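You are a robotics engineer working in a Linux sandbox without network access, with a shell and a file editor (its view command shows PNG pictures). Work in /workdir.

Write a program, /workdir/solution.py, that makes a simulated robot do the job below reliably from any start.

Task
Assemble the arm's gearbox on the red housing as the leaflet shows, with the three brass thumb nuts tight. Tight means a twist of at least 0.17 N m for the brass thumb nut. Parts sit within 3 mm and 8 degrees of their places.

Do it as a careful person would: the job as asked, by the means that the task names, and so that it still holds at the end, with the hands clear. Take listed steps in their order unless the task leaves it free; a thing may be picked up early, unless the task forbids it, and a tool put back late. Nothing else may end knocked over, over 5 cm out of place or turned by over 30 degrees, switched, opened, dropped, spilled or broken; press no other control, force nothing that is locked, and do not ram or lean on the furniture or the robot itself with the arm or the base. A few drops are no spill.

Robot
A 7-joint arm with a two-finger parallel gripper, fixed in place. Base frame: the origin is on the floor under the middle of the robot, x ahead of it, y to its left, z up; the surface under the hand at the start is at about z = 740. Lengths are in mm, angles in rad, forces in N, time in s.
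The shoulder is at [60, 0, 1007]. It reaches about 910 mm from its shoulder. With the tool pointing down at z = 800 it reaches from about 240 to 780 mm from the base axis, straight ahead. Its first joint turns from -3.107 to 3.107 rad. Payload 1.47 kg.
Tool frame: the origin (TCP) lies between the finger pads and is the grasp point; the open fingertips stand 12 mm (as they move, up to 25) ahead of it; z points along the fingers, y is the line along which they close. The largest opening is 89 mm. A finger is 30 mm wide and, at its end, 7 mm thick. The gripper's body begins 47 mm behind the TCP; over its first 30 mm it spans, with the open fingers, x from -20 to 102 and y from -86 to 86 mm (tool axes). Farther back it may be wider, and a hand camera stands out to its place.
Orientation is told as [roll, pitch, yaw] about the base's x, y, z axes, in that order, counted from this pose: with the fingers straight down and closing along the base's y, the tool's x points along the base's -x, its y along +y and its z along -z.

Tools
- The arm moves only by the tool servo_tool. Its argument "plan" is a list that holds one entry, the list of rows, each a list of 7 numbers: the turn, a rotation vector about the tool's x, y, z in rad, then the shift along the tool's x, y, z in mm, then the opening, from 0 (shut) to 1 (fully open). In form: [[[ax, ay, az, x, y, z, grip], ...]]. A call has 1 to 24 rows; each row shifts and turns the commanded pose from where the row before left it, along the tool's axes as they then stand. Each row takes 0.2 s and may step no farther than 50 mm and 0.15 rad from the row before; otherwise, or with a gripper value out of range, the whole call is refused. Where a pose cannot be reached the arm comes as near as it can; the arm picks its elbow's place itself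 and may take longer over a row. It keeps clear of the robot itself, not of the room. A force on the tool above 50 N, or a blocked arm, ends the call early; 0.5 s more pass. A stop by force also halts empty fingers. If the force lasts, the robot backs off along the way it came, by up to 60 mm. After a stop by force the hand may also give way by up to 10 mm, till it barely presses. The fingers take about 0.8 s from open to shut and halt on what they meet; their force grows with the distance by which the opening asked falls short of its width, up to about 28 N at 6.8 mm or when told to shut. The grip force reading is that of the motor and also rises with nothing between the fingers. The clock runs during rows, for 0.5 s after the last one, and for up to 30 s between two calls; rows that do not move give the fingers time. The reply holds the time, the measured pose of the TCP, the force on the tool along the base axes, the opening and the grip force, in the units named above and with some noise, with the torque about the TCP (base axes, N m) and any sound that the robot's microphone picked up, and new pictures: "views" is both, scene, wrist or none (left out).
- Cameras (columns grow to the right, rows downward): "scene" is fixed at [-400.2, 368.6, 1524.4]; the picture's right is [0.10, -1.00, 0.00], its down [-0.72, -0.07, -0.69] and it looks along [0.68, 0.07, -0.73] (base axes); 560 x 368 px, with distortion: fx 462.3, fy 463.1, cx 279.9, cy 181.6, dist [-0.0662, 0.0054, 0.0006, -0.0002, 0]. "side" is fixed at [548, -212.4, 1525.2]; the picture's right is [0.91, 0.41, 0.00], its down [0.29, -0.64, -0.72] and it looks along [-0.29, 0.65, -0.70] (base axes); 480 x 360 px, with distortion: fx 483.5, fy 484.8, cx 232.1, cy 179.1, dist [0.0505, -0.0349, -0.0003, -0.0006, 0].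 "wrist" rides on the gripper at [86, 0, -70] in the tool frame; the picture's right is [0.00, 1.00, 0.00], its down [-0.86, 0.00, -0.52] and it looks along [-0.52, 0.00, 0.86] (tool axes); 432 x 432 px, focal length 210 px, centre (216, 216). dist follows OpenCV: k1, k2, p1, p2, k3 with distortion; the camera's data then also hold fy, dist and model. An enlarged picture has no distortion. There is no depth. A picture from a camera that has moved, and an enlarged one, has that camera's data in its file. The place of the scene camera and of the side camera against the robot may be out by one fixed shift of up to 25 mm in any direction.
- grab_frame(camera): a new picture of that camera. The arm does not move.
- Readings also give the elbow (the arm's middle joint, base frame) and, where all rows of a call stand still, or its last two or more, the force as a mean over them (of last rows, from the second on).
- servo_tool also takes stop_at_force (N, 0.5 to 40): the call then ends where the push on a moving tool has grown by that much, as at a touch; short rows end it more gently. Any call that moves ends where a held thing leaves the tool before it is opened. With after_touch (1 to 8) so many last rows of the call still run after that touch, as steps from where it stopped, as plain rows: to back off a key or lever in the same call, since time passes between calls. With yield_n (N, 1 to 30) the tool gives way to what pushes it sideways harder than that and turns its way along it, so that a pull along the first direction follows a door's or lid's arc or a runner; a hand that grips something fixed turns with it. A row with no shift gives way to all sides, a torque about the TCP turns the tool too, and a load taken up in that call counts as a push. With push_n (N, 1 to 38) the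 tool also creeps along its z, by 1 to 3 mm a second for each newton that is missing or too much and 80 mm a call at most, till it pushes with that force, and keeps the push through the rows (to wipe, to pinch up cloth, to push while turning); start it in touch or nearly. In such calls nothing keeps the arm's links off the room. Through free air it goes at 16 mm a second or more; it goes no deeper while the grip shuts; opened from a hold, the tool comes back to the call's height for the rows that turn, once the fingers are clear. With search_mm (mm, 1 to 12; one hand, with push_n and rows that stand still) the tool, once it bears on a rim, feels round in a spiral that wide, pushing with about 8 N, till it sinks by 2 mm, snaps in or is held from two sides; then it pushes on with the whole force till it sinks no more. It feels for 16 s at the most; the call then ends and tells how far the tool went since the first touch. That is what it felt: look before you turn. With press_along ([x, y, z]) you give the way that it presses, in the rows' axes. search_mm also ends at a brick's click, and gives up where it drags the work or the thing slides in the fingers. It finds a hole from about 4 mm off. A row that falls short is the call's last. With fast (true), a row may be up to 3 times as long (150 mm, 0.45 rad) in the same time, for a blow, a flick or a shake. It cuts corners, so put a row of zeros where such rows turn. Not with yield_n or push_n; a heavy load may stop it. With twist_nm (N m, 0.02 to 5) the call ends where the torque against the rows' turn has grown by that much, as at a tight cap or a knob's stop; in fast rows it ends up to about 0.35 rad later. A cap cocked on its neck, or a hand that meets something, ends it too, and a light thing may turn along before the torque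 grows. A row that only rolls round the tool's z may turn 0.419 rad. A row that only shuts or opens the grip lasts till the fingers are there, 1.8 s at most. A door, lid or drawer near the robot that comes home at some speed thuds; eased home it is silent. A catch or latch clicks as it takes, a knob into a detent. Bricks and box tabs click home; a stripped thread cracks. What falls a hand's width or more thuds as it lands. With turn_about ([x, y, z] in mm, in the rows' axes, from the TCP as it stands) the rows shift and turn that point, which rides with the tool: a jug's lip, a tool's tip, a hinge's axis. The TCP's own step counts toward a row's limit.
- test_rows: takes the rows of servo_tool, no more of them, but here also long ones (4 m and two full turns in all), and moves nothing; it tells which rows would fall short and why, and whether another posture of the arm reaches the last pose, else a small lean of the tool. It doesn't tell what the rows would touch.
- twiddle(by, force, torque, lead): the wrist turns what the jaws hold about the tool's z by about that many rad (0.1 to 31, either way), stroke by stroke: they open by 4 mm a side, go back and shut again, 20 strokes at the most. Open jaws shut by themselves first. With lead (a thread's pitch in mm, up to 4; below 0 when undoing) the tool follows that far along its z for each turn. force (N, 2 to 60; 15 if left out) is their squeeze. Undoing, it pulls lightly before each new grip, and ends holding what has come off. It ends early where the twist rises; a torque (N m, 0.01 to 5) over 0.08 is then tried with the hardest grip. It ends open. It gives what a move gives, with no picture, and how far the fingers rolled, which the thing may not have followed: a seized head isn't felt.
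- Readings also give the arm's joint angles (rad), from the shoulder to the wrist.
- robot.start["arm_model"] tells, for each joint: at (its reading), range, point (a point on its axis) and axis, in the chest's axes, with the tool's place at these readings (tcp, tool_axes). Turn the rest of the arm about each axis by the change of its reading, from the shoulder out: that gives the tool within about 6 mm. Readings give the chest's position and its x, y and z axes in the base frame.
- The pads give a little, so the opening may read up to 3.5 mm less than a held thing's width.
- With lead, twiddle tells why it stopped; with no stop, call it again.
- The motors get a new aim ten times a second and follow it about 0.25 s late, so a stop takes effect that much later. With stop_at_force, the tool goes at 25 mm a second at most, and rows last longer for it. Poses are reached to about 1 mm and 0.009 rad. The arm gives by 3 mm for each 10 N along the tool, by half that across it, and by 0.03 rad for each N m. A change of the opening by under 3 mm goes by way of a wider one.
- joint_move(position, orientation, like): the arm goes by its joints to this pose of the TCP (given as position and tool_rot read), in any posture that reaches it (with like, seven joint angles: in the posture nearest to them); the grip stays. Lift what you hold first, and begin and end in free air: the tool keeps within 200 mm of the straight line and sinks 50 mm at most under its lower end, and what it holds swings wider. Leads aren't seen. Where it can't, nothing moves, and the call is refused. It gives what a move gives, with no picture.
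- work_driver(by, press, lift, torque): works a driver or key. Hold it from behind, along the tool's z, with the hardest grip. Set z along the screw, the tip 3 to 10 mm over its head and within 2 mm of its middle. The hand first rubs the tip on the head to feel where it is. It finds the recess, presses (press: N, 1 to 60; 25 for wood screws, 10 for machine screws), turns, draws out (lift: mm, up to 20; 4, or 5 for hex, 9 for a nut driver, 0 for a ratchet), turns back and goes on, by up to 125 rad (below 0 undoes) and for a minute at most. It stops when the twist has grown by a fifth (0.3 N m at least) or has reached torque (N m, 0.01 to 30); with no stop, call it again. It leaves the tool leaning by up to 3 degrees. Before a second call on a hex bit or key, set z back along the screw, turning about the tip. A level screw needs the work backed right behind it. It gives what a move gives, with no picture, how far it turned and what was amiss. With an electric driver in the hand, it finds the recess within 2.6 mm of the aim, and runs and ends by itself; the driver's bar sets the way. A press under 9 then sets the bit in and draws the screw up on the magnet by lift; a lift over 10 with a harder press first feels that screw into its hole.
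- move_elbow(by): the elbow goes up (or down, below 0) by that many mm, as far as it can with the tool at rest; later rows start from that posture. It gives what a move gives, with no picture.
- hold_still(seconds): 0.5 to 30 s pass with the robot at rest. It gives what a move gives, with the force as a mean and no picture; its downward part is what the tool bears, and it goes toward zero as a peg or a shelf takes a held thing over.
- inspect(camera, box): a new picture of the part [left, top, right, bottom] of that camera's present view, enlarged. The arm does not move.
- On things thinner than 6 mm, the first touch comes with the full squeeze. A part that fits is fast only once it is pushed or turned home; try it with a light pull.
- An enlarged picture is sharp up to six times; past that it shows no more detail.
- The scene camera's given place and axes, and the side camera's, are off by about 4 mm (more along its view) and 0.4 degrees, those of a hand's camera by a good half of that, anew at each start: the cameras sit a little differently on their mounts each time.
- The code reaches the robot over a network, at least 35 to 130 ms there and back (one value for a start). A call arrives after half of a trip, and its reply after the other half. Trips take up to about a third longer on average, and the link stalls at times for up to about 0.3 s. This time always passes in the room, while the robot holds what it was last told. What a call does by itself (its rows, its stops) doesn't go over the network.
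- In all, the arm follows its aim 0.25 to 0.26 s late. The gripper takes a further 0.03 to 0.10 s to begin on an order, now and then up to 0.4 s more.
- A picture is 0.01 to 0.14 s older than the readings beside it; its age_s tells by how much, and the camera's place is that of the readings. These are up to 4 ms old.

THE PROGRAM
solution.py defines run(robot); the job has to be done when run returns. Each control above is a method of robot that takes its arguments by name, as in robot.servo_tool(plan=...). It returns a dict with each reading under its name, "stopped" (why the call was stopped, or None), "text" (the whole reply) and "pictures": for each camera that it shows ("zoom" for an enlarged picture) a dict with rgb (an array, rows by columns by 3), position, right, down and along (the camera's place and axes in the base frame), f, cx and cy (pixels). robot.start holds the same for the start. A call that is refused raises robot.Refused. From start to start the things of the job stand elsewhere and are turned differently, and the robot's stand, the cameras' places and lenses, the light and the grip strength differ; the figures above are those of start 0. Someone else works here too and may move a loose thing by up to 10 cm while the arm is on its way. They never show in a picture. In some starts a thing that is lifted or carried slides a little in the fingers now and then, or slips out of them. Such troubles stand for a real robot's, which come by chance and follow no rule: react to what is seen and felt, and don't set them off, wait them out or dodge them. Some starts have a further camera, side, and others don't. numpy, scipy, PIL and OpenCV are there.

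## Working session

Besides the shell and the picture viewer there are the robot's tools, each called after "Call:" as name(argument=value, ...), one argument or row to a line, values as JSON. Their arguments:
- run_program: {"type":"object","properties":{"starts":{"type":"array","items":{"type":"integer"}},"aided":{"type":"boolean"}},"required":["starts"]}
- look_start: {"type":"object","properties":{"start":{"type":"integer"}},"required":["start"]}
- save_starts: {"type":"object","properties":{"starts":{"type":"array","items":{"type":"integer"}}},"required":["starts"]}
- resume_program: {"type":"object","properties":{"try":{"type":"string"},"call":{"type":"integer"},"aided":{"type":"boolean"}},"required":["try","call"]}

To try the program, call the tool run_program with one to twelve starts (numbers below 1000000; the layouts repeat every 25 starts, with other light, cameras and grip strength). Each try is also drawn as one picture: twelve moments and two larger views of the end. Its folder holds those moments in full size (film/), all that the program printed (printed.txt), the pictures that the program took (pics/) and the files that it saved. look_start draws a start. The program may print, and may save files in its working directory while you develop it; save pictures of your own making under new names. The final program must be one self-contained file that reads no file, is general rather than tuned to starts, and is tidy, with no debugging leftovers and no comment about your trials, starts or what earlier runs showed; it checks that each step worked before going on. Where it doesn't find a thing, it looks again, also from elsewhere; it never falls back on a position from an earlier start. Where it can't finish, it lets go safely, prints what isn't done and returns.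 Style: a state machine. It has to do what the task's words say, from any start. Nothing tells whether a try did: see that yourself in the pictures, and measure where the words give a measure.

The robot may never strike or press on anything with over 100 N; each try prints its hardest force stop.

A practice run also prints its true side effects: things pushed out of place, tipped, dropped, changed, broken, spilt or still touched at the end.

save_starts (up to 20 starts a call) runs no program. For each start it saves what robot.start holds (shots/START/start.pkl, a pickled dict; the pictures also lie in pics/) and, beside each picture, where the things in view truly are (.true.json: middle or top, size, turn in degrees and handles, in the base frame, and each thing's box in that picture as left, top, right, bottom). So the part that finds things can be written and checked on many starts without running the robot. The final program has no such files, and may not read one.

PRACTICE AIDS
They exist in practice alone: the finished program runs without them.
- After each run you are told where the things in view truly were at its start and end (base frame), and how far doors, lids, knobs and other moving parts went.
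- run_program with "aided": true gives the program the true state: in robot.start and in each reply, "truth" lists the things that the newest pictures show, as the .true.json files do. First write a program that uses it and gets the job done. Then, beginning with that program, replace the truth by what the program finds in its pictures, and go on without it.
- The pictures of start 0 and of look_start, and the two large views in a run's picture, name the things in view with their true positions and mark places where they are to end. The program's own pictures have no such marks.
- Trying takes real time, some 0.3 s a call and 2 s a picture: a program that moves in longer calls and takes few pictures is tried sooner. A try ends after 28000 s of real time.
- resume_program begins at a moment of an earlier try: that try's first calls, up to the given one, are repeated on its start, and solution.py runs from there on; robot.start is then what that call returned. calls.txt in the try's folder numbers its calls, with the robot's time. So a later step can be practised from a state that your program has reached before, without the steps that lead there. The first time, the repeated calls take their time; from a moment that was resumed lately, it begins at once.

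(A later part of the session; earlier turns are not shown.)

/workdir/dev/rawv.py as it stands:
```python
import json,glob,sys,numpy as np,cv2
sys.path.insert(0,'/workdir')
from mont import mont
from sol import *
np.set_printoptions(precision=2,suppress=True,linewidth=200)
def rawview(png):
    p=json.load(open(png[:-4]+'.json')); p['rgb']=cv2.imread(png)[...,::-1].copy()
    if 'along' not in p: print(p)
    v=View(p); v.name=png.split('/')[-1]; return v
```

```bash
cd /workdir/dev; cat endv.py; cat an33.py; ls ../runs/036_start146 ../runs/036_start146/film; cat ../runs/036_start146/printed.txt; grep -n -i "twiddle\|left the tool" ../runs/036_start146/calls.txt | cut -c1-260 | tail -40
```

```text
# per run: the flange and the cover from above, and the last nut
from rawv import *
ims=[]
D=sorted(glob.glob(f'/workdir/runs/{sys.argv[1]}_start*'),key=lambda d:int(d.split('start')[1]))
rows=[[],[],[]]
for d in D:
    F=sorted(glob.glob(d+'/pics/*_zoom.png'),key=lambda p:int(p.split('/')[-1].split('_')[0])); V=[rawview(f) for f in F[-70:]]
    red=[v for v in V if (redness(v.image)>.3).mean()>.1 and abs(v.axes[2,2]+.857)<.02]
    fl=[v for v in red if 1000<v.eye[2]<1012 and 700<v.focal[0]<1100 or 965<v.eye[2]<976 and 480<v.focal[0]<760]
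    co=[v for v in red if 985<v.eye[2]<996 and v.focal[0]<520]
    for r,L in zip(rows,(fl,co,V)):
        im=L[-1].image.astype('u1')[...,::-1].copy() if L else np.zeros((432,432,3),'u1')
        r.append(cv2.putText(im,d.split('start')[1],(5,30),0,1,(255,255,255),2))
n=(len(D)+1)//2; pad=lambda L:L+[np.zeros((432,432,3),'u1')]*(n-len(L))
mont([i for h in (slice(0,n),slice(n,None)) for r in rows[:2] for i in pad(r[h])],'/workdir/tmp.png',n,280)
from rawv import *
run=sys.argv[1]; P=np.array([float(a) for a in sys.argv[2:5]]); half=float(sys.argv[5]); ims=[]
for f in sorted(glob.glob(f'/workdir/runs/{run}/pics/*.png')):
    if 'zoom' not in f and 'wrist' not in f: continue
    v=rawview(f); px=v.pixels(P[None])[0]
    if (abs(px-216)<216).all() and (P-v.eye)@v.axes[:,2]>0:
        g,c=v.plan(P[:2],half,P[2],half/130)
        im=np.nan_to_num(c)[::-1].astype('u1')[...,::-1].copy(); ims.append(cv2.putText(im,v.name[:3]+f' z{v.eye[2]:.0f}',(5,20),0,.7,(255,0,255),2))
print(len(ims)); mont(ims[:30],'/workdir/tmp.png',6,260)
../runs/036_start146:
calls.txt
film
film.png
pics
printed.txt
solution.py

../runs/036_start146/film:
00_0s.png
01_39s.png
02_74s.png
03_105s.png
04_152s.png
05_220s.png
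06_305s.png
07_423s.png
08_691s.png
09_877s.png
10_1089s.png
11_1247s.png
nut: it slipped out of the fingers
nut: stopped in row 1: the held thing left the tool; the commanded pose is now the measured one
305:305 580.2 s twiddle
306:306 648.4 s twiddle
307:307 668.3 s twiddle
308:308 679.3 s twiddle
309:309 690.8 s twiddle
310:310 714.7 s twiddle
311:311 725.8 s twiddle
327:327 809.9 s twiddle
328:328 876.6 s twiddle
329:329 897.0 s twiddle
330:330 908.3 s twiddle
331:331 919.6 s twiddle
332:332 952.0 s twiddle
333:333 963.2 s twiddle
374:374 1088.7 s twiddle
375:375 1157.9 s twiddle
376:376 1179.7 s twiddle
377:377 1190.9 s twiddle
378:378 1201.9 s twiddle
379:379 1213.0 s twiddle
380:380 1235.8 s twiddle
```

View /workdir/runs/036_start147/film.png

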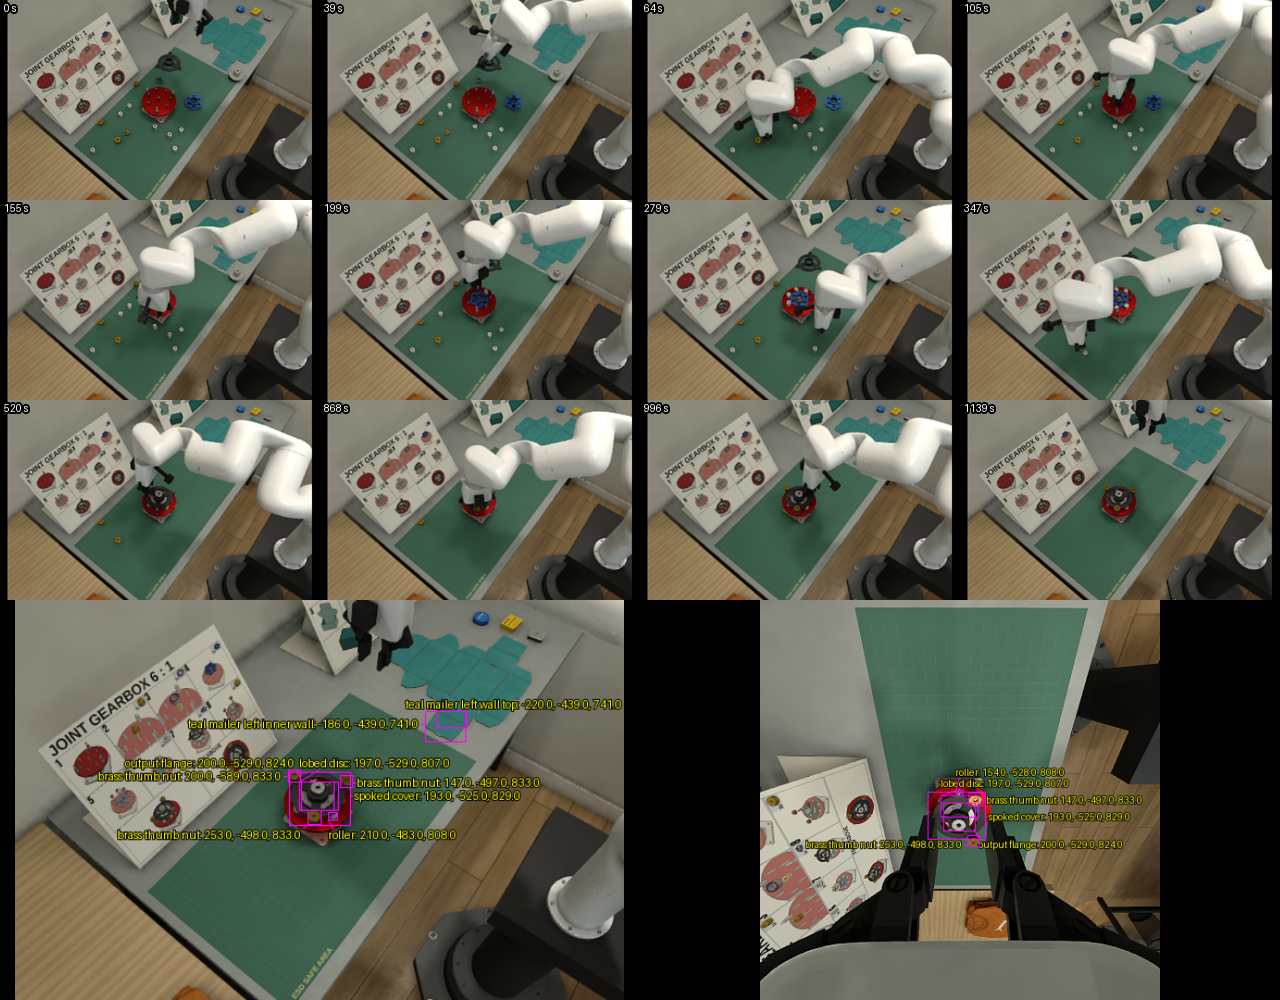

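```bash
cd /workdir/dev && python3 endv.py 036 && cp /workdir/tmp.png /workdir/tmp_end.png; python3 an33.py 036_start139 481 337 810 30; sed -n 333,385p ../runs/036_start146/calls.txt | cut -c1-150
```

```text
32
333 963.2 s twiddle
334 964.5 s servo_tool
335 966.1 s servo_tool
336 966.1 s inspect
337 967.1 s servo_tool
338 972.1 s servo_tool
339 972.2 s inspect
340 973.8 s servo_tool
341 975.4 s servo_tool
342 975.4 s inspect
343 978.0 s servo_tool
344 979.2 s servo_tool
345 980.8 s servo_tool
346 982.5 s hold_still
347 983.3 s servo_tool
348 984.9 s hold_still
349 986.9 s servo_tool
350 988.4 s servo_tool
351 990.2 s servo_tool
352 990.2 s inspect
353 994.3 s servo_tool
354 994.3 s inspect
355 997.5 s servo_tool
356 997.6 s inspect
357 999.6 s servo_tool
358 999.7 s inspect
359 1001.8 s servo_tool
360 1001.9 s inspect
361 1007.4 s servo_tool
362 1009.3 s servo_tool
363 1009.4 s inspect
364 1011.0 s servo_tool
365 1012.6 s servo_tool
366 1012.7 s inspect
367 1015.3 s servo_tool
368 1016.4 s servo_tool
369 1018.0 s servo_tool
370 1023.5 s servo_tool
371 1025.0 s servo_tool
372 1025.1 s inspect
373 1027.5 s servo_tool
374 1088.7 s twiddle
375 1157.9 s twiddle
376 1179.7 s twiddle
377 1190.9 s twiddle
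378 1201.9 s twiddle
379 1213.0 s twiddle
380 1235.8 s twiddle
381 1237.0 s servo_tool
382 1238.6 s servo_tool
383 1238.7 s inspect
384 1244.1 s servo_tool
385 1246.4 s servo_tool
```

View /workdir/tmp_end.png

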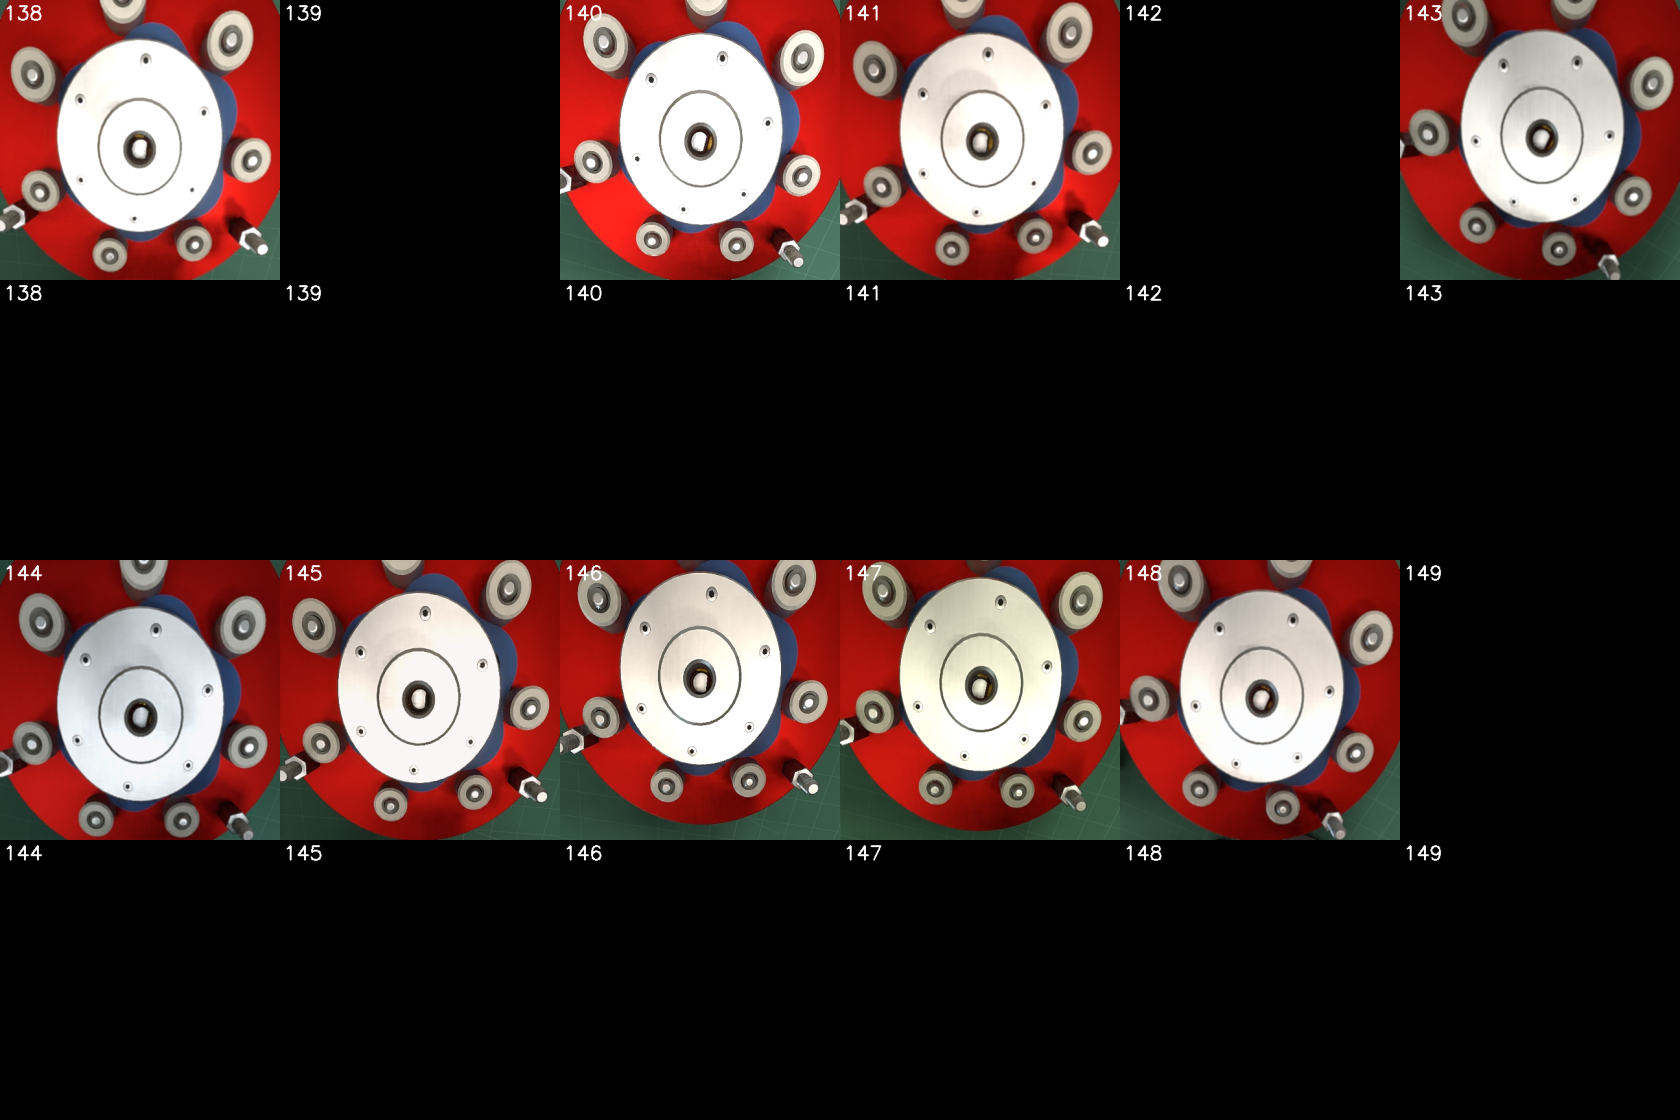

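View /workdir/tmp.png

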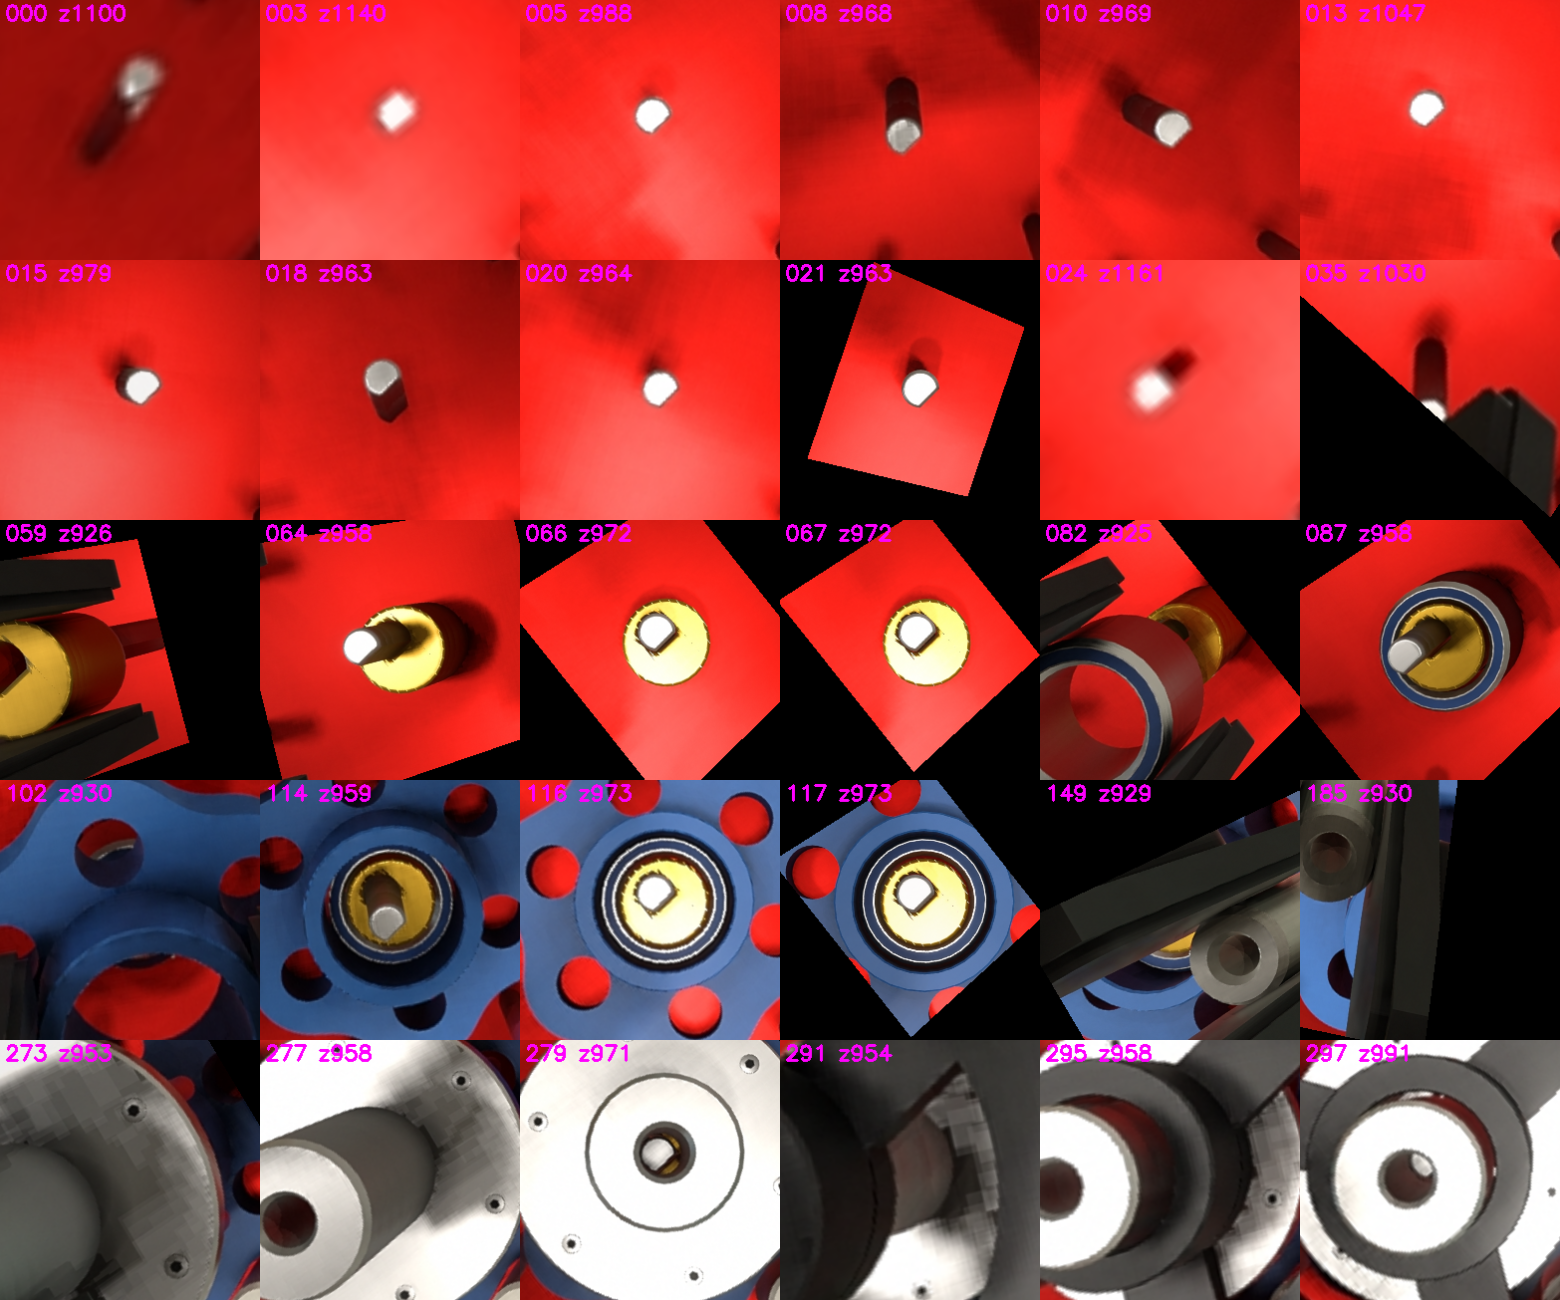

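```bash
cd /workdir/dev && python3 an33.py 036_start147 171.5 -564 817 22 && python3 -c "
import cv2; im=cv2.imread('/workdir/tmp.png'); cv2.imwrite('/workdir/tmp.png', cv2.resize(im,None,fx=.7,fy=.7))"
```

```text
23
```

View /workdir/tmp.png

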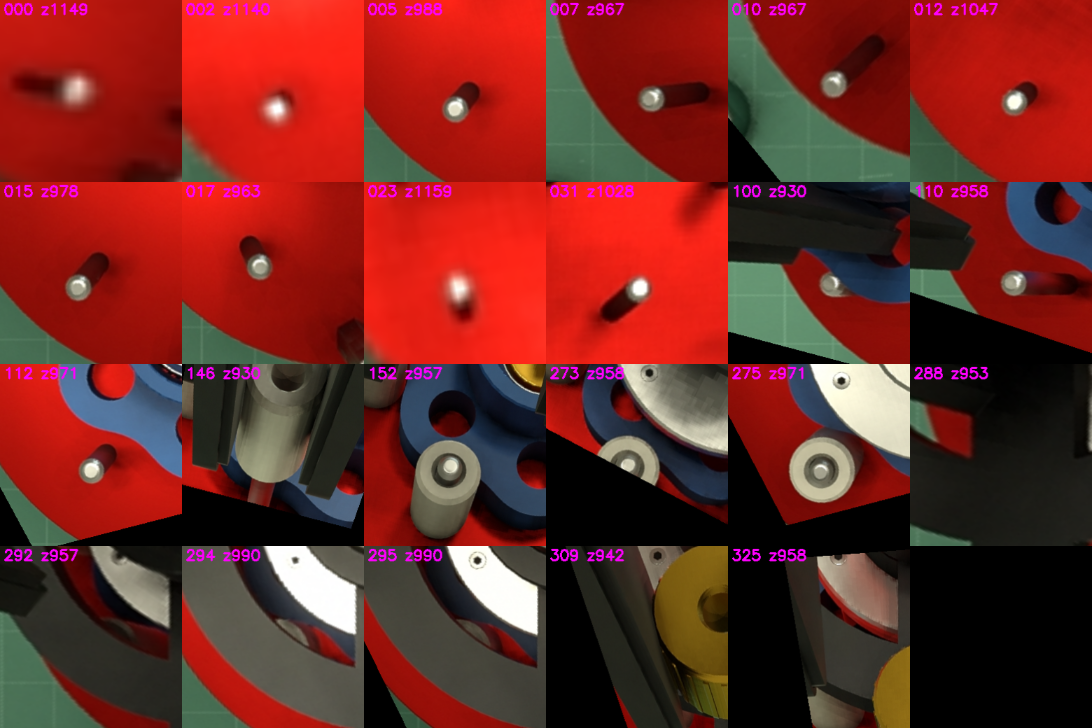

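Call:
run_program(
  starts=[150,151,152,153,154,155,156,157,158,159,160,161],
)

```text
start 150: the program ran to its end; ended at 1262 s after 378 calls; force stops 0; side effects: none; picture: runs/037_start150/film.png
truly, at the start (base frame, mm): brass cam middle [407.0, 456.0, 746.0], turned 179.0 degrees; ball bearing middle [218.0, 809.0, 746.0], turned -153.0 degrees; lobed disc middle [201.0, 387.0, 749.0], turned -58.0 degrees; roller middle [285.0, 325.0, 750.0], turned 87.0 degrees; roller middle [110.0, 562.0, 750.0], turned -140.0 degrees; roller middle [2.0, 534.0, 750.0], turned 69.0 degrees; roller middle [107.0, 491.0, 750.0], turned 129.0 degrees; roller middle [96.0, 388.0, 750.0], turned 36.0 degrees; roller middle [196.0, 662.0, 750.0], turned -154.0 degrees; roller middle [26.0, 596.0, 750.0], turned -93.0 degrees; output flange middle [337.0, 199.0, 764.0], turned -99.0 degrees; spoked cover middle [561.0, 309.0, 748.0], turned 66.0 degrees; brass thumb nut middle [287.0, 572.0, 747.0], turned 126.0 degrees; brass thumb nut middle [128.0, 652.0, 747.0], turned -21.0 degrees; brass thumb nut middle [188.0, 595.0, 747.0], turned 5.0 degrees; folded club t-shirt middle [-194.0, 743.0, 771.0], turned -44.0 degrees
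truly, at the end (base frame, mm): 
truly, parts that move: teal mailer left inner wall turns from 90 (shut) to 0 (open) degrees: -0 at the start, -0 to -0 on the way, -0 at the end
roller: it slipped out of the fingers

start 151: the program ran to its end; ended at 1163 s after 354 calls; force stops 0; side effects: none; picture: runs/037_start151/film.png
truly, at the start (base frame, mm): brass cam middle [527.0, 94.0, 746.0], turned -106.0 degrees; ball bearing middle [503.0, 168.0, 746.0], turned -97.0 degrees; lobed disc middle [534.0, -128.0, 749.0], turned 85.0 degrees; roller middle [480.0, 216.0, 750.0], turned 68.0 degrees; roller middle [685.0, 28.0, 750.0], turned 34.0 degrees; roller middle [402.0, -41.0, 750.0], turned 155.0 degrees; roller middle [652.0, 66.0, 750.0], turned 161.0 degrees; roller middle [630.0, 255.0, 750.0], turned 97.0 degrees; roller middle [510.0, 55.0, 750.0], turned -101.0 degrees; roller middle [710.0, 90.0, 750.0], turned -151.0 degrees; output flange middle [434.0, -233.0, 764.0], turned 166.0 degrees; spoked cover middle [683.0, -171.0, 748.0], turned -176.0 degrees; brass thumb nut middle [496.0, -10.0, 747.0], turned 11.0 degrees; brass thumb nut middle [571.0, 275.0, 747.0], turned 18.0 degrees; brass thumb nut middle [604.0, 209.0, 747.0], turned 76.0 degrees
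truly, at the end (base frame, mm): brass cam middle [578.0, -3.0, 804.0], turned -90.0 degrees; ball bearing middle [579.0, -3.0, 804.0], turned -82.0 degrees; lobed disc middle [579.0, -3.0, 807.0], turned 90.0 degrees; roller middle [533.0, 10.0, 808.0], turned 44.0 degrees; roller middle [614.0, -28.0, 808.0], turned 14.0 degrees; roller middle [558.0, 42.0, 808.0], turned 115.0 degrees; roller middle [542.0, -28.0, 808.0], turned 150.0 degrees; roller middle [578.0, -46.0, 808.0], turned 154.0 degrees; roller middle [598.0, 41.0, 808.0], turned -151.0 degrees; output flange middle [578.0, 0.0, 824.0], turned -151.0 degrees; spoked cover middle [574.0, -7.0, 829.0], turned 149.0 degrees; brass thumb nut middle [639.0, 0.0, 833.0], turned -100.0 degrees; brass thumb nut middle [548.0, -53.0, 833.0], turned -50.0 degrees; brass thumb nut middle [547.0, 53.0, 833.0], turned 27.0 degrees
truly, parts that move: teal mailer left inner wall turns from 90 (shut) to 0 (open) degrees: -0 at the start, -0 to -0 on the way, -0 at the end
roller: the fingers did not close on it

start 152: the program ran to its end; ended at 1478 s after 512 calls; force stops 0; side effects: none; picture: runs/037_start152/film.png
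truly, at the start (base frame, mm): brass cam middle [180.0, 380.0, 746.0], turned 99.0 degrees; ball bearing middle [40.0, 539.0, 746.0], turned 149.0 degrees; lobed disc middle [312.0, 364.0, 749.0], turned 123.0 degrees; roller middle [103.0, 643.0, 750.0], turned -66.0 degrees; roller middle [258.0, 420.0, 750.0], turned 139.0 degrees; roller middle [119.0, 561.0, 750.0], turned -103.0 degrees; roller middle [218.0, 681.0, 750.0], turned 42.0 degrees; roller middle [89.0, 745.0, 750.0], turned 74.0 degrees; roller middle [-34.0, 625.0, 750.0], turned -73.0 degrees; roller middle [136.0, 494.0, 750.0], turned -150.0 degrees; output flange middle [364.0, 203.0, 764.0], turned 110.0 degrees; spoked cover middle [517.0, 413.0, 748.0], turned 132.0 degrees; brass thumb nut middle [227.0, 455.0, 747.0], turned -165.0 degrees; brass thumb nut middle [450.0, 491.0, 747.0], turned -15.0 degrees; brass thumb nut middle [181.0, 770.0, 747.0], turned 105.0 degrees; folded club t-shirt middle [-158.0, 779.0, 771.0], turned -44.0 degrees
truly, at the end (base frame, mm): brass cam middle [304.0, 513.0, 804.0], turned -46.0 degrees; ball bearing middle [304.0, 513.0, 804.0], turned 121.0 degrees; lobed disc middle [305.0, 513.0, 807.0], turned -165.0 degrees; roller middle [259.0, 530.0, 808.0], turned 97.0 degrees; roller middle [335.0, 482.0, 808.0], turned -180.0 degrees; roller middle [287.0, 558.0, 808.0], turned -113.0 degrees; roller middle [348.0, 520.0, 808.0], turned -6.0 degrees; roller middle [264.0, 490.0, 808.0], turned 39.0 degrees; roller middle [298.0, 469.0, 808.0], turned -53.0 degrees; roller middle [327.0, 554.0, 808.0], turned 143.0 degrees; output flange middle [303.0, 515.0, 824.0], turned 135.0 degrees; spoked cover middle [305.0, 508.0, 829.0], turned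 -165.0 degrees; brass thumb nut middle [244.0, 531.0, 833.0], turned -43.0 degrees; brass thumb nut middle [346.0, 558.0, 833.0], turned 0.0 degrees; brass thumb nut middle [318.0, 456.0, 833.0], turned 52.0 degrees; folded club t-shirt middle [-158.0, 779.0, 771.0], turned -44.0 degrees
truly, parts that move: teal mailer left inner wall turns from 90 (shut) to 0 (open) degrees: -0 at the start, -0 to -0 on the way, -0 at the end
bearing: it slipped out of the fingers
roller: it slipped out of the fingers
nut: it slipped out of the fingers
nut: it slipped out of the fingers

start 153: the program ran to its end; ended at 1286 s after 436 calls; force stops 0; side effects: none; picture: runs/037_start153/film.png
truly, at the start (base frame, mm): brass cam middle [140.0, 685.0, 746.0], turned 9.0 degrees; ball bearing middle [194.0, 344.0, 746.0], turned 117.0 degrees; lobed disc middle [347.0, 307.0, 749.0], turned -42.0 degrees; roller middle [271.0, 343.0, 750.0], turned -166.0 degrees; roller middle [257.0, 623.0, 750.0], turned -145.0 degrees; roller middle [202.0, 529.0, 750.0], turned 151.0 degrees; roller middle [425.0, 431.0, 750.0], turned 115.0 degrees; roller middle [107.0, 597.0, 750.0], turned -107.0 degrees; roller middle [369.0, 689.0, 750.0], turned -1.0 degrees; roller middle [122.0, 528.0, 750.0], turned 29.0 degrees; output flange middle [452.0, 141.0, 764.0], turned -134.0 degrees; spoked cover middle [519.0, 353.0, 748.0], turned 143.0 degrees; brass thumb nut middle [262.0, 686.0, 747.0], turned 117.0 degrees; brass thumb nut middle [23.0, 626.0, 747.0], turned 40.0 degrees; brass thumb nut middle [173.0, 786.0, 747.0], turned -46.0 degrees
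truly, at the end (base frame, mm): brass cam middle [340.0, 478.0, 804.0], turned -45.0 degrees; ball bearing middle [340.0, 478.0, 804.0], turned 106.0 degrees; lobed disc middle [340.0, 478.0, 807.0], turned 14.0 degrees; roller middle [384.0, 484.0, 808.0], turned 166.0 degrees; roller middle [363.0, 518.0, 808.0], turned 159.0 degrees; roller middle [323.0, 523.0, 808.0], turned 130.0 degrees; roller middle [371.0, 447.0, 808.0], turned 72.0 degrees; roller middle [299.0, 455.0, 808.0], turned 25.0 degrees; roller middle [333.0, 434.0, 808.0], turned 53.0 degrees; roller middle [294.0, 495.0, 808.0], turned -56.0 degrees; output flange middle [338.0, 479.0, 824.0], turned -105.0 degrees; spoked cover middle [340.0, 472.0, 829.0], turned -165.0 degrees; brass thumb nut middle [381.0, 523.0, 833.0], turned 69.0 degrees; brass thumb nut middle [279.0, 495.0, 833.0], turned -35.0 degrees; brass thumb nut middle [354.0, 420.0, 833.0], turned -106.0 degrees
truly, parts that move: teal mailer left inner wall turns from 90 (shut) to 0 (open) degrees: -0 at the start, -0 to -0 on the way, -0 at the end
cam: a turn is off, so it is fitted anew
bearing: it is not where it was
roller: it slipped out of the fingers

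start 154: the program ran to its end; ended at 1204 s after 369 calls; force stops 0; side effects: none; picture: runs/037_start154/film.png
truly, at the start (base frame, mm): brass cam middle [145.0, 445.0, 746.0], turned -61.0 degrees; ball bearing middle [318.0, 389.0, 746.0], turned 8.0 degrees; lobed disc middle [194.0, 297.0, 749.0], turned 100.0 degrees; roller middle [348.0, 330.0, 750.0], turned 19.0 degrees; roller middle [111.0, 569.0, 750.0], turned -145.0 degrees; roller middle [102.0, 484.0, 750.0], turned 145.0 degrees; roller middle [283.0, 615.0, 750.0], turned -93.0 degrees; roller middle [175.0, 476.0, 750.0], turned -142.0 degrees; roller middle [229.0, 757.0, 750.0], turned -173.0 degrees; roller middle [90.0, 436.0, 750.0], turned -152.0 degrees; output flange middle [468.0, 269.0, 764.0], turned 140.0 degrees; spoked cover middle [434.0, 453.0, 748.0], turned -94.0 degrees; brass thumb nut middle [91.0, 655.0, 747.0], turned 37.0 degrees; brass thumb nut middle [226.0, 556.0, 747.0], turned 137.0 degrees; brass thumb nut middle [319.0, 553.0, 747.0], turned -65.0 degrees; teal mailer left inner wall middle [477.0, 143.0, 741.0], turned to -0.0 degrees (shut 90.0, open 0.0)
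truly, at the end (base frame, mm): brass cam middle [269.0, 477.0, 804.0], turned -48.0 degrees; lobed disc middle [269.0, 477.0, 807.0], turned 136.0 degrees; roller middle [300.0, 447.0, 808.0], turned 87.0 degrees; roller middle [252.0, 523.0, 808.0], turned -151.0 degrees; roller middle [224.0, 495.0, 808.0], turned 57.0 degrees; roller middle [313.0, 485.0, 808.0], turned -138.0 degrees; roller middle [292.0, 519.0, 808.0], turned -135.0 degrees; roller middle [262.0, 434.0, 808.0], turned -137.0 degrees; roller middle [228.0, 455.0, 808.0], turned 178.0 degrees; output flange middle [267.0, 480.0, 824.0], turned 136.0 degrees; spoked cover middle [273.0, 485.0, 829.0], turned -45.0 degrees; brass thumb nut middle [283.0, 420.0, 833.0], turned -22.0 degrees; brass thumb nut middle [208.0, 495.0, 833.0], turned 108.0 degrees; brass thumb nut middle [310.0, 523.0, 833.0], turned -82.0 degrees; teal mailer left inner wall middle [477.0, 143.0, 741.0], turned to -0.0 degrees (shut 90.0, open 0.0); teal mailer left wall top middle [501.0, 119.0, 741.0], turned to -0.0 degrees (shut 90.0, open 0.0)
truly, parts that move: teal mailer left inner wall turns from 90 (shut) to 0 (open) degrees: -0 at the start, -0 to -0 on the way, -0 at the end; teal mailer left wall top turns from 90 (shut) to 0 (open) degrees: -0 at the start, -0 to -0 on the way, -0 at the end
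cam: it does not seem to be in its seat

start 155: the program ran to its end; ended at 1222 s after 388 calls; force stops 0; side effects: none; picture: runs/037_start155/film.png
truly, at the start (base frame, mm): brass cam middle [528.0, 618.0, 746.0], turned -120.0 degrees; ball bearing middle [352.0, 764.0, 746.0], turned 115.0 degrees; lobed disc middle [358.0, 389.0, 749.0], turned -81.0 degrees; roller middle [596.0, 411.0, 750.0], turned 39.0 degrees; roller middle [275.0, 557.0, 750.0], turned -78.0 degrees; roller middle [266.0, 673.0, 750.0], turned -33.0 degrees; roller middle [560.0, 463.0, 750.0], turned -174.0 degrees; roller middle [388.0, 637.0, 750.0], turned 121.0 degrees; roller middle [288.0, 437.0, 750.0], turned -151.0 degrees; roller middle [365.0, 558.0, 750.0], turned -44.0 degrees; output flange middle [561.0, 264.0, 764.0], turned 48.0 degrees; spoked cover middle [675.0, 345.0, 748.0], turned -47.0 degrees; brass thumb nut middle [186.0, 574.0, 747.0], turned 131.0 degrees; brass thumb nut middle [235.0, 753.0, 747.0], turned 93.0 degrees; brass thumb nut middle [434.0, 748.0, 747.0], turned -57.0 degrees
truly, at the end (base frame, mm): brass cam middle [446.0, 513.0, 804.0], turned -45.0 degrees; ball bearing middle [446.0, 513.0, 804.0], turned 89.0 degrees; lobed disc middle [446.0, 513.0, 807.0], turned -165.0 degrees; roller middle [405.0, 490.0, 808.0], turned 56.0 degrees; roller middle [429.0, 558.0, 808.0], turned -72.0 degrees; roller middle [439.0, 469.0, 808.0], turned 17.0 degrees; roller middle [477.0, 482.0, 808.0], turned -76.0 degrees; roller middle [468.0, 554.0, 808.0], turned 74.0 degrees; roller middle [401.0, 530.0, 808.0], turned 144.0 degrees; roller middle [490.0, 520.0, 808.0], turned -161.0 degrees; output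 flange middle [444.0, 515.0, 824.0], turned 74.0 degrees; spoked cover middle [450.0, 520.0, 829.0], turned -45.0 degrees; brass thumb nut middle [385.0, 531.0, 833.0], turned 79.0 degrees; brass thumb nut middle [460.0, 456.0, 833.0], turned 38.0 degrees; brass thumb nut middle [487.0, 558.0, 833.0], turned -162.0 degrees
truly, parts that move: teal mailer left inner wall turns from 90 (shut) to 0 (open) degrees: -0 at the start, -0 to -0 on the way, -0 at the end

start 156: the program ran to its end; ended at 603 s after 331 calls; force stops 0; side effects: none; picture: runs/037_start156/film.png
truly, at the start (base frame, mm): brass cam middle [520.0, 522.0, 746.0], turned -114.0 degrees; ball bearing middle [472.0, 350.0, 746.0], turned 104.0 degrees; lobed disc middle [499.0, 66.0, 749.0], turned -26.0 degrees; roller middle [366.0, 281.0, 750.0], turned 119.0 degrees; roller middle [324.0, 323.0, 750.0], turned 114.0 degrees; roller middle [563.0, 258.0, 750.0], turned 105.0 degrees; roller middle [331.0, 364.0, 750.0], turned 180.0 degrees; roller middle [381.0, 195.0, 750.0], turned 34.0 degrees; roller middle [393.0, 238.0, 750.0], turned 16.0 degrees; roller middle [396.0, 504.0, 750.0], turned 95.0 degrees; output flange middle [320.0, -74.0, 764.0], turned -16.0 degrees; spoked cover middle [555.0, -126.0, 748.0], turned 78.0 degrees; brass thumb nut middle [389.0, 451.0, 747.0], turned 38.0 degrees; brass thumb nut middle [306.0, 513.0, 747.0], turned -87.0 degrees; brass thumb nut middle [573.0, 390.0, 747.0], turned -141.0 degrees
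truly, at the end (base frame, mm): brass cam middle [478.0, 198.0, 804.0], turned -91.0 degrees; ball bearing middle [478.0, 198.0, 804.0], turned 87.0 degrees; lobed disc middle [478.0, 197.0, 807.0], turned 30.0 degrees; roller middle [366.0, 281.0, 750.0], turned 119.0 degrees; roller middle [324.0, 323.0, 750.0], turned 114.0 degrees; roller middle [563.0, 258.0, 750.0], turned 105.0 degrees; roller middle [331.0, 364.0, 750.0], turned 180.0 degrees; roller middle [425.0, 218.0, 754.0], turned 98.0 degrees; roller middle [393.0, 238.0, 750.0], turned 16.0 degrees; roller middle [396.0, 504.0, 750.0], turned 95.0 degrees; output flange middle [320.0, -74.0, 764.0], turned -16.0 degrees; spoked cover middle [555.0, -126.0, 748.0], turned 78.0 degrees; brass thumb nut middle [389.0, 451.0, 747.0], turned 38.0 degrees; brass thumb nut middle [306.0, 513.0, 747.0], turned -87.0 degrees; brass thumb nut middle [573.0, 390.0, 747.0], turned -141.0 degrees; leaflet middle [761.0, 251.0, 873.0], turned -90.0 degrees
truly, parts that move: teal mailer left inner wall turns from 90 (shut) to 0 (open) degrees: -0 at the start, -0 to -0 on the way, -0 at the end; teal mailer left lid wing turns from 90 (shut) to 0 (open) degrees: 0 at the start, 0 to 0 on the way, 0 at the end; teal mailer left front ear turns from 90 (shut) to 0 (open) degrees: -0 at the start, -0 to -0 on the way, -0 at the end; teal mailer front wall turns from 90 (shut) to 0 (open) degrees: -0 at the start, -0 to -0 on the way, -0 at the end; teal mailer left back ear turns from 90 (shut) to 0 (open) degrees: 0 at the start, 0 to 0 on the way, 0 at the end; teal mailer back wall turns from 90 (shut) to 0 (open) degrees: -0 at the start, -0 to -0 on the way, -0 at the end; teal mailer left wall top turns from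 90 (shut) to 0 (open) degrees: -0 at the start, -0 to -0 on the way, -0 at the end
roller: it slipped out of the fingers
Not done, as the roller was not found: roller, roller, roller, roller, roller, roller, roller, flange, cover, nut, nut, nut

start 157: the program ran to its end; ended at 1336 s after 453 calls; force stops 0; side effects: none; picture: runs/037_start157/film.png
truly, at the start (base frame, mm): brass cam middle [340.0, 333.0, 746.0], turned 154.0 degrees; ball bearing middle [396.0, 574.0, 746.0], turned -17.0 degrees; lobed disc middle [262.0, 543.0, 749.0], turned -172.0 degrees; roller middle [285.0, 303.0, 750.0], turned -106.0 degrees; roller middle [462.0, 383.0, 750.0], turned -164.0 degrees; roller middle [304.0, 233.0, 750.0], turned -72.0 degrees; roller middle [194.0, 725.0, 750.0], turned -46.0 degrees; roller middle [280.0, 413.0, 750.0], turned 37.0 degrees; roller middle [136.0, 496.0, 750.0], turned 60.0 degrees; roller middle [98.0, 577.0, 750.0], turned 159.0 degrees; output flange middle [422.0, 235.0, 764.0], turned 153.0 degrees; spoked cover middle [585.0, 337.0, 748.0], turned 127.0 degrees; brass thumb nut middle [408.0, 394.0, 747.0], turned -29.0 degrees; brass thumb nut middle [255.0, 740.0, 747.0], turned 178.0 degrees; brass thumb nut middle [166.0, 570.0, 747.0], turned 68.0 degrees
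truly, at the end (base frame, mm): 
truly, parts that move: teal mailer left inner wall turns from 90 (shut) to 0 (open) degrees: -0 at the start, -0 to -0 on the way, -0 at the end
roller: it is not where it was
roller: it slipped out of the fingers
roller: it slipped out of the fingers
roller: stopped in row 1: the held thing left the tool; the commanded pose is now the measured one

start 158: the program ran to its end; ended at 1195 s after 319 calls; force stops 0; side effects: none; picture: runs/037_start158/film.png
truly, at the start (base frame, mm): brass cam middle [587.0, 100.0, 746.0], turned -62.0 degrees; ball bearing middle [464.0, 320.0, 746.0], turned 5.0 degrees; lobed disc middle [320.0, 32.0, 749.0], turned -54.0 degrees; roller middle [374.0, 232.0, 750.0], turned 90.0 degrees; roller middle [400.0, 156.0, 750.0], turned 54.0 degrees; roller middle [438.0, 383.0, 750.0], turned -68.0 degrees; roller middle [607.0, 61.0, 750.0], turned -101.0 degrees; roller middle [589.0, 154.0, 750.0], turned -6.0 degrees; roller middle [558.0, 293.0, 750.0], turned -110.0 degrees; roller middle [321.0, 199.0, 750.0], turned 154.0 degrees; output flange middle [311.0, -208.0, 764.0], turned 146.0 degrees; spoked cover middle [486.0, -174.0, 748.0], turned 170.0 degrees; brass thumb nut middle [353.0, 132.0, 747.0], turned -154.0 degrees; brass thumb nut middle [556.0, 438.0, 747.0], turned -176.0 degrees; brass thumb nut middle [473.0, 246.0, 747.0], turned -101.0 degrees; folded club t-shirt middle [338.0, 613.0, 771.0], turned -89.0 degrees
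truly, at the end (base frame, mm): brass cam middle [478.0, 97.0, 804.0], turned -87.0 degrees; ball bearing middle [478.0, 97.0, 804.0], turned -17.0 degrees; lobed disc middle [479.0, 98.0, 807.0], turned -31.0 degrees; roller middle [498.0, 142.0, 808.0], turned 97.0 degrees; roller middle [478.0, 54.0, 808.0], turned -29.0 degrees; roller middle [442.0, 71.0, 808.0], turned -23.0 degrees; roller middle [514.0, 72.0, 808.0], turned -119.0 degrees; roller middle [523.0, 111.0, 808.0], turned -52.0 degrees; roller middle [433.0, 110.0, 808.0], turned -127.0 degrees; roller middle [458.0, 142.0, 808.0], turned 70.0 degrees; output flange middle [478.0, 100.0, 824.0], turned 151.0 degrees; spoked cover middle [474.0, 94.0, 829.0], turned 150.0 degrees; brass thumb nut middle [447.0, 153.0, 833.0], turned 108.0 degrees; brass thumb nut middle [447.0, 47.0, 833.0], turned 118.0 degrees; brass thumb nut middle [539.0, 100.0, 833.0], turned 70.0 degrees; folded club t-shirt middle [338.0, 613.0, 771.0], turned -89.0 degrees
truly, parts that move: teal mailer left inner wall turns from 90 (shut) to 0 (open) degrees: -0 at the start, -0 to -0 on the way, -0 at the end

start 159: the program ran to its end; ended at 1223 s after 357 calls; force stops 0; side effects: none; picture: runs/037_start159/film.png
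truly, at the start (base frame, mm): brass cam middle [297.0, 501.0, 746.0], turned -157.0 degrees; ball bearing middle [231.0, 690.0, 746.0], turned 157.0 degrees; lobed disc middle [468.0, 292.0, 749.0], turned 146.0 degrees; roller middle [142.0, 479.0, 750.0], turned -123.0 degrees; roller middle [233.0, 535.0, 750.0], turned -150.0 degrees; roller middle [485.0, 603.0, 750.0], turned -158.0 degrees; roller middle [398.0, 341.0, 750.0], turned -46.0 degrees; roller middle [324.0, 423.0, 750.0], turned -179.0 degrees; roller middle [88.0, 561.0, 750.0], turned -170.0 degrees; roller middle [344.0, 325.0, 750.0], turned -12.0 degrees; output flange middle [508.0, 167.0, 764.0], turned 41.0 degrees; spoked cover middle [547.0, 427.0, 748.0], turned -110.0 degrees; brass thumb nut middle [395.0, 652.0, 747.0], turned -72.0 degrees; brass thumb nut middle [313.0, 788.0, 747.0], turned -98.0 degrees; brass thumb nut middle [415.0, 596.0, 747.0], turned 80.0 degrees
truly, at the end (base frame, mm): brass cam middle [410.0, 477.0, 804.0], turned -48.0 degrees; ball bearing middle [411.0, 477.0, 804.0], turned 135.0 degrees; lobed disc middle [411.0, 478.0, 807.0], turned 132.0 degrees; roller middle [370.0, 455.0, 808.0], turned -145.0 degrees; roller middle [394.0, 523.0, 808.0], turned -146.0 degrees; roller middle [433.0, 518.0, 808.0], turned 154.0 degrees; roller middle [441.0, 447.0, 808.0], turned 24.0 degrees; roller middle [455.0, 484.0, 808.0], turned 166.0 degrees; roller middle [404.0, 433.0, 808.0], turned 100.0 degrees; roller middle [365.0, 494.0, 808.0], turned -46.0 degrees; output flange middle [408.0, 479.0, 824.0], turned 71.0 degrees; spoked cover middle [414.0, 485.0, 829.0], turned -44.0 degrees; brass thumb nut middle [350.0, 495.0, 833.0], turned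 -131.0 degrees; brass thumb nut middle [424.0, 420.0, 833.0], turned 127.0 degrees; brass thumb nut middle [452.0, 523.0, 833.0], turned 45.0 degrees
truly, parts that move: teal mailer left inner wall turns from 90 (shut) to 0 (open) degrees: -0 at the start, -0 to -0 on the way, -0 at the end

start 160: the program ran to its end; ended at 1218 s after 374 calls; force stops 0; side effects: none; picture: runs/037_start160/film.png
truly, at the start (base frame, mm): brass cam middle [265.0, 201.0, 746.0], turned -57.0 degrees; ball bearing middle [584.0, 136.0, 746.0], turned 57.0 degrees; lobed disc middle [405.0, 240.0, 749.0], turned -168.0 degrees; roller middle [526.0, 306.0, 750.0], turned 59.0 degrees; roller middle [319.0, 287.0, 750.0], turned 122.0 degrees; roller middle [577.0, 376.0, 750.0], turned -7.0 degrees; roller middle [448.0, 483.0, 750.0], turned 106.0 degrees; roller middle [595.0, 329.0, 750.0], turned -145.0 degrees; roller middle [463.0, 321.0, 750.0], turned -77.0 degrees; roller middle [348.0, 108.0, 750.0], turned -35.0 degrees; output flange middle [420.0, -31.0, 764.0], turned 3.0 degrees; spoked cover middle [542.0, -176.0, 748.0], turned 35.0 degrees; brass thumb nut middle [365.0, 422.0, 747.0], turned -138.0 degrees; brass thumb nut middle [291.0, 371.0, 747.0], turned -77.0 degrees; brass thumb nut middle [340.0, 348.0, 747.0], turned 35.0 degrees; teal mailer left inner wall middle [389.0, -236.0, 741.0], turned to -0.0 degrees (shut 90.0, open 0.0)
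truly, at the end (base frame, mm): brass cam middle [478.0, 147.0, 804.0], turned -90.0 degrees; ball bearing middle [478.0, 147.0, 804.0], turned 72.0 degrees; lobed disc middle [478.0, 147.0, 807.0], turned 150.0 degrees; roller middle [514.0, 121.0, 808.0], turned 9.0 degrees; roller middle [458.0, 192.0, 808.0], turned 28.0 degrees; roller middle [433.0, 161.0, 808.0], turned -31.0 degrees; roller middle [442.0, 121.0, 808.0], turned 129.0 degrees; roller middle [498.0, 191.0, 808.0], turned -138.0 degrees; roller middle [523.0, 161.0, 808.0], turned -148.0 degrees; roller middle [478.0, 104.0, 808.0], turned 15.0 degrees; output flange middle [478.0, 150.0, 824.0], turned 30.0 degrees; spoked cover middle [474.0, 156.0, 829.0], turned 30.0 degrees; brass thumb nut middle [448.0, 97.0, 833.0], turned 150.0 degrees; brass thumb nut middle [448.0, 203.0, 833.0], turned -139.0 degrees; brass thumb nut middle [539.0, 150.0, 833.0], turned -32.0 degrees; teal mailer left inner wall middle [389.0, -236.0, 741.0], turned to -0.0 degrees (shut 90.0, open 0.0)
truly, parts that move: teal mailer left inner wall turns from 90 (shut) to 0 (open) degrees: -0 at the start, -0 to -0 on the way, -0 at the end; teal mailer left lid wing turns from 90 (shut) to 0 (open) degrees: 0 at the start, 0 to 0 on the way, 0 at the end
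bearing: it does not go in
nut: it is not where it was

start 161: the program ran to its end; ended at 1237 s after 374 calls; force stops 1, the hardest at 63 N; side effects: none; picture: runs/037_start161/film.png
truly, at the start (base frame, mm): brass cam middle [496.0, 190.0, 746.0], turned 97.0 degrees; ball bearing middle [542.0, 107.0, 746.0], turned -87.0 degrees; lobed disc middle [309.0, -79.0, 749.0], turned -77.0 degrees; roller middle [464.0, 135.0, 750.0], turned 100.0 degrees; roller middle [321.0, 147.0, 750.0], turned 30.0 degrees; roller middle [539.0, 151.0, 750.0], turned -69.0 degrees; roller middle [368.0, 128.0, 750.0], turned -44.0 degrees; roller middle [307.0, 235.0, 750.0], turned -146.0 degrees; roller middle [230.0, 255.0, 750.0], turned 13.0 degrees; roller middle [488.0, 272.0, 750.0], turned 78.0 degrees; output flange middle [289.0, -269.0, 764.0], turned -30.0 degrees; spoked cover middle [473.0, -126.0, 748.0], turned -110.0 degrees; brass thumb nut middle [450.0, 181.0, 747.0], turned -41.0 degrees; brass thumb nut middle [351.0, 18.0, 747.0], turned -46.0 degrees; brass thumb nut middle [574.0, 248.0, 747.0], turned -54.0 degrees
truly, at the end (base frame, mm): brass cam middle [428.0, 47.0, 804.0], turned -90.0 degrees; ball bearing middle [428.0, 47.0, 804.0], turned -119.0 degrees; lobed disc middle [428.0, 47.0, 807.0], turned 30.0 degrees; roller middle [428.0, 4.0, 808.0], turned 103.0 degrees; roller middle [448.0, 92.0, 808.0], turned 46.0 degrees; roller middle [473.0, 61.0, 808.0], turned -118.0 degrees; roller middle [464.0, 22.0, 808.0], turned 173.0 degrees; roller middle [408.0, 91.0, 808.0], turned 121.0 degrees; roller middle [392.0, 21.0, 808.0], turned 32.0 degrees; roller middle [383.0, 60.0, 808.0], turned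 56.0 degrees; output flange middle [428.0, 50.0, 824.0], turned 28.0 degrees; spoked cover middle [436.0, 51.0, 829.0], turned -90.0 degrees; brass thumb nut middle [489.0, 50.0, 833.0], turned -93.0 degrees; brass thumb nut middle [397.0, 103.0, 833.0], turned 9.0 degrees; brass thumb nut middle [398.0, -3.0, 833.0], turned -130.0 degrees
truly, parts that move: teal mailer left inner wall turns from 90 (shut) to 0 (open) degrees: -0 at the start, -0 to -0 on the way, -0 at the end
bearing: it slipped out of the fingers
```

```bash
cd /workdir/dev; python3 an33.py 037_start156 425 218 754 50; python3 - <<'E'
import cv2, numpy as np
ims=[cv2.imread(f'/workdir/runs/037_start{s}/film.png')[400:] for s in (150,157)]
cv2.imwrite('/workdir/tmp2.png', np.vstack(ims))
E
```

```text
38
```

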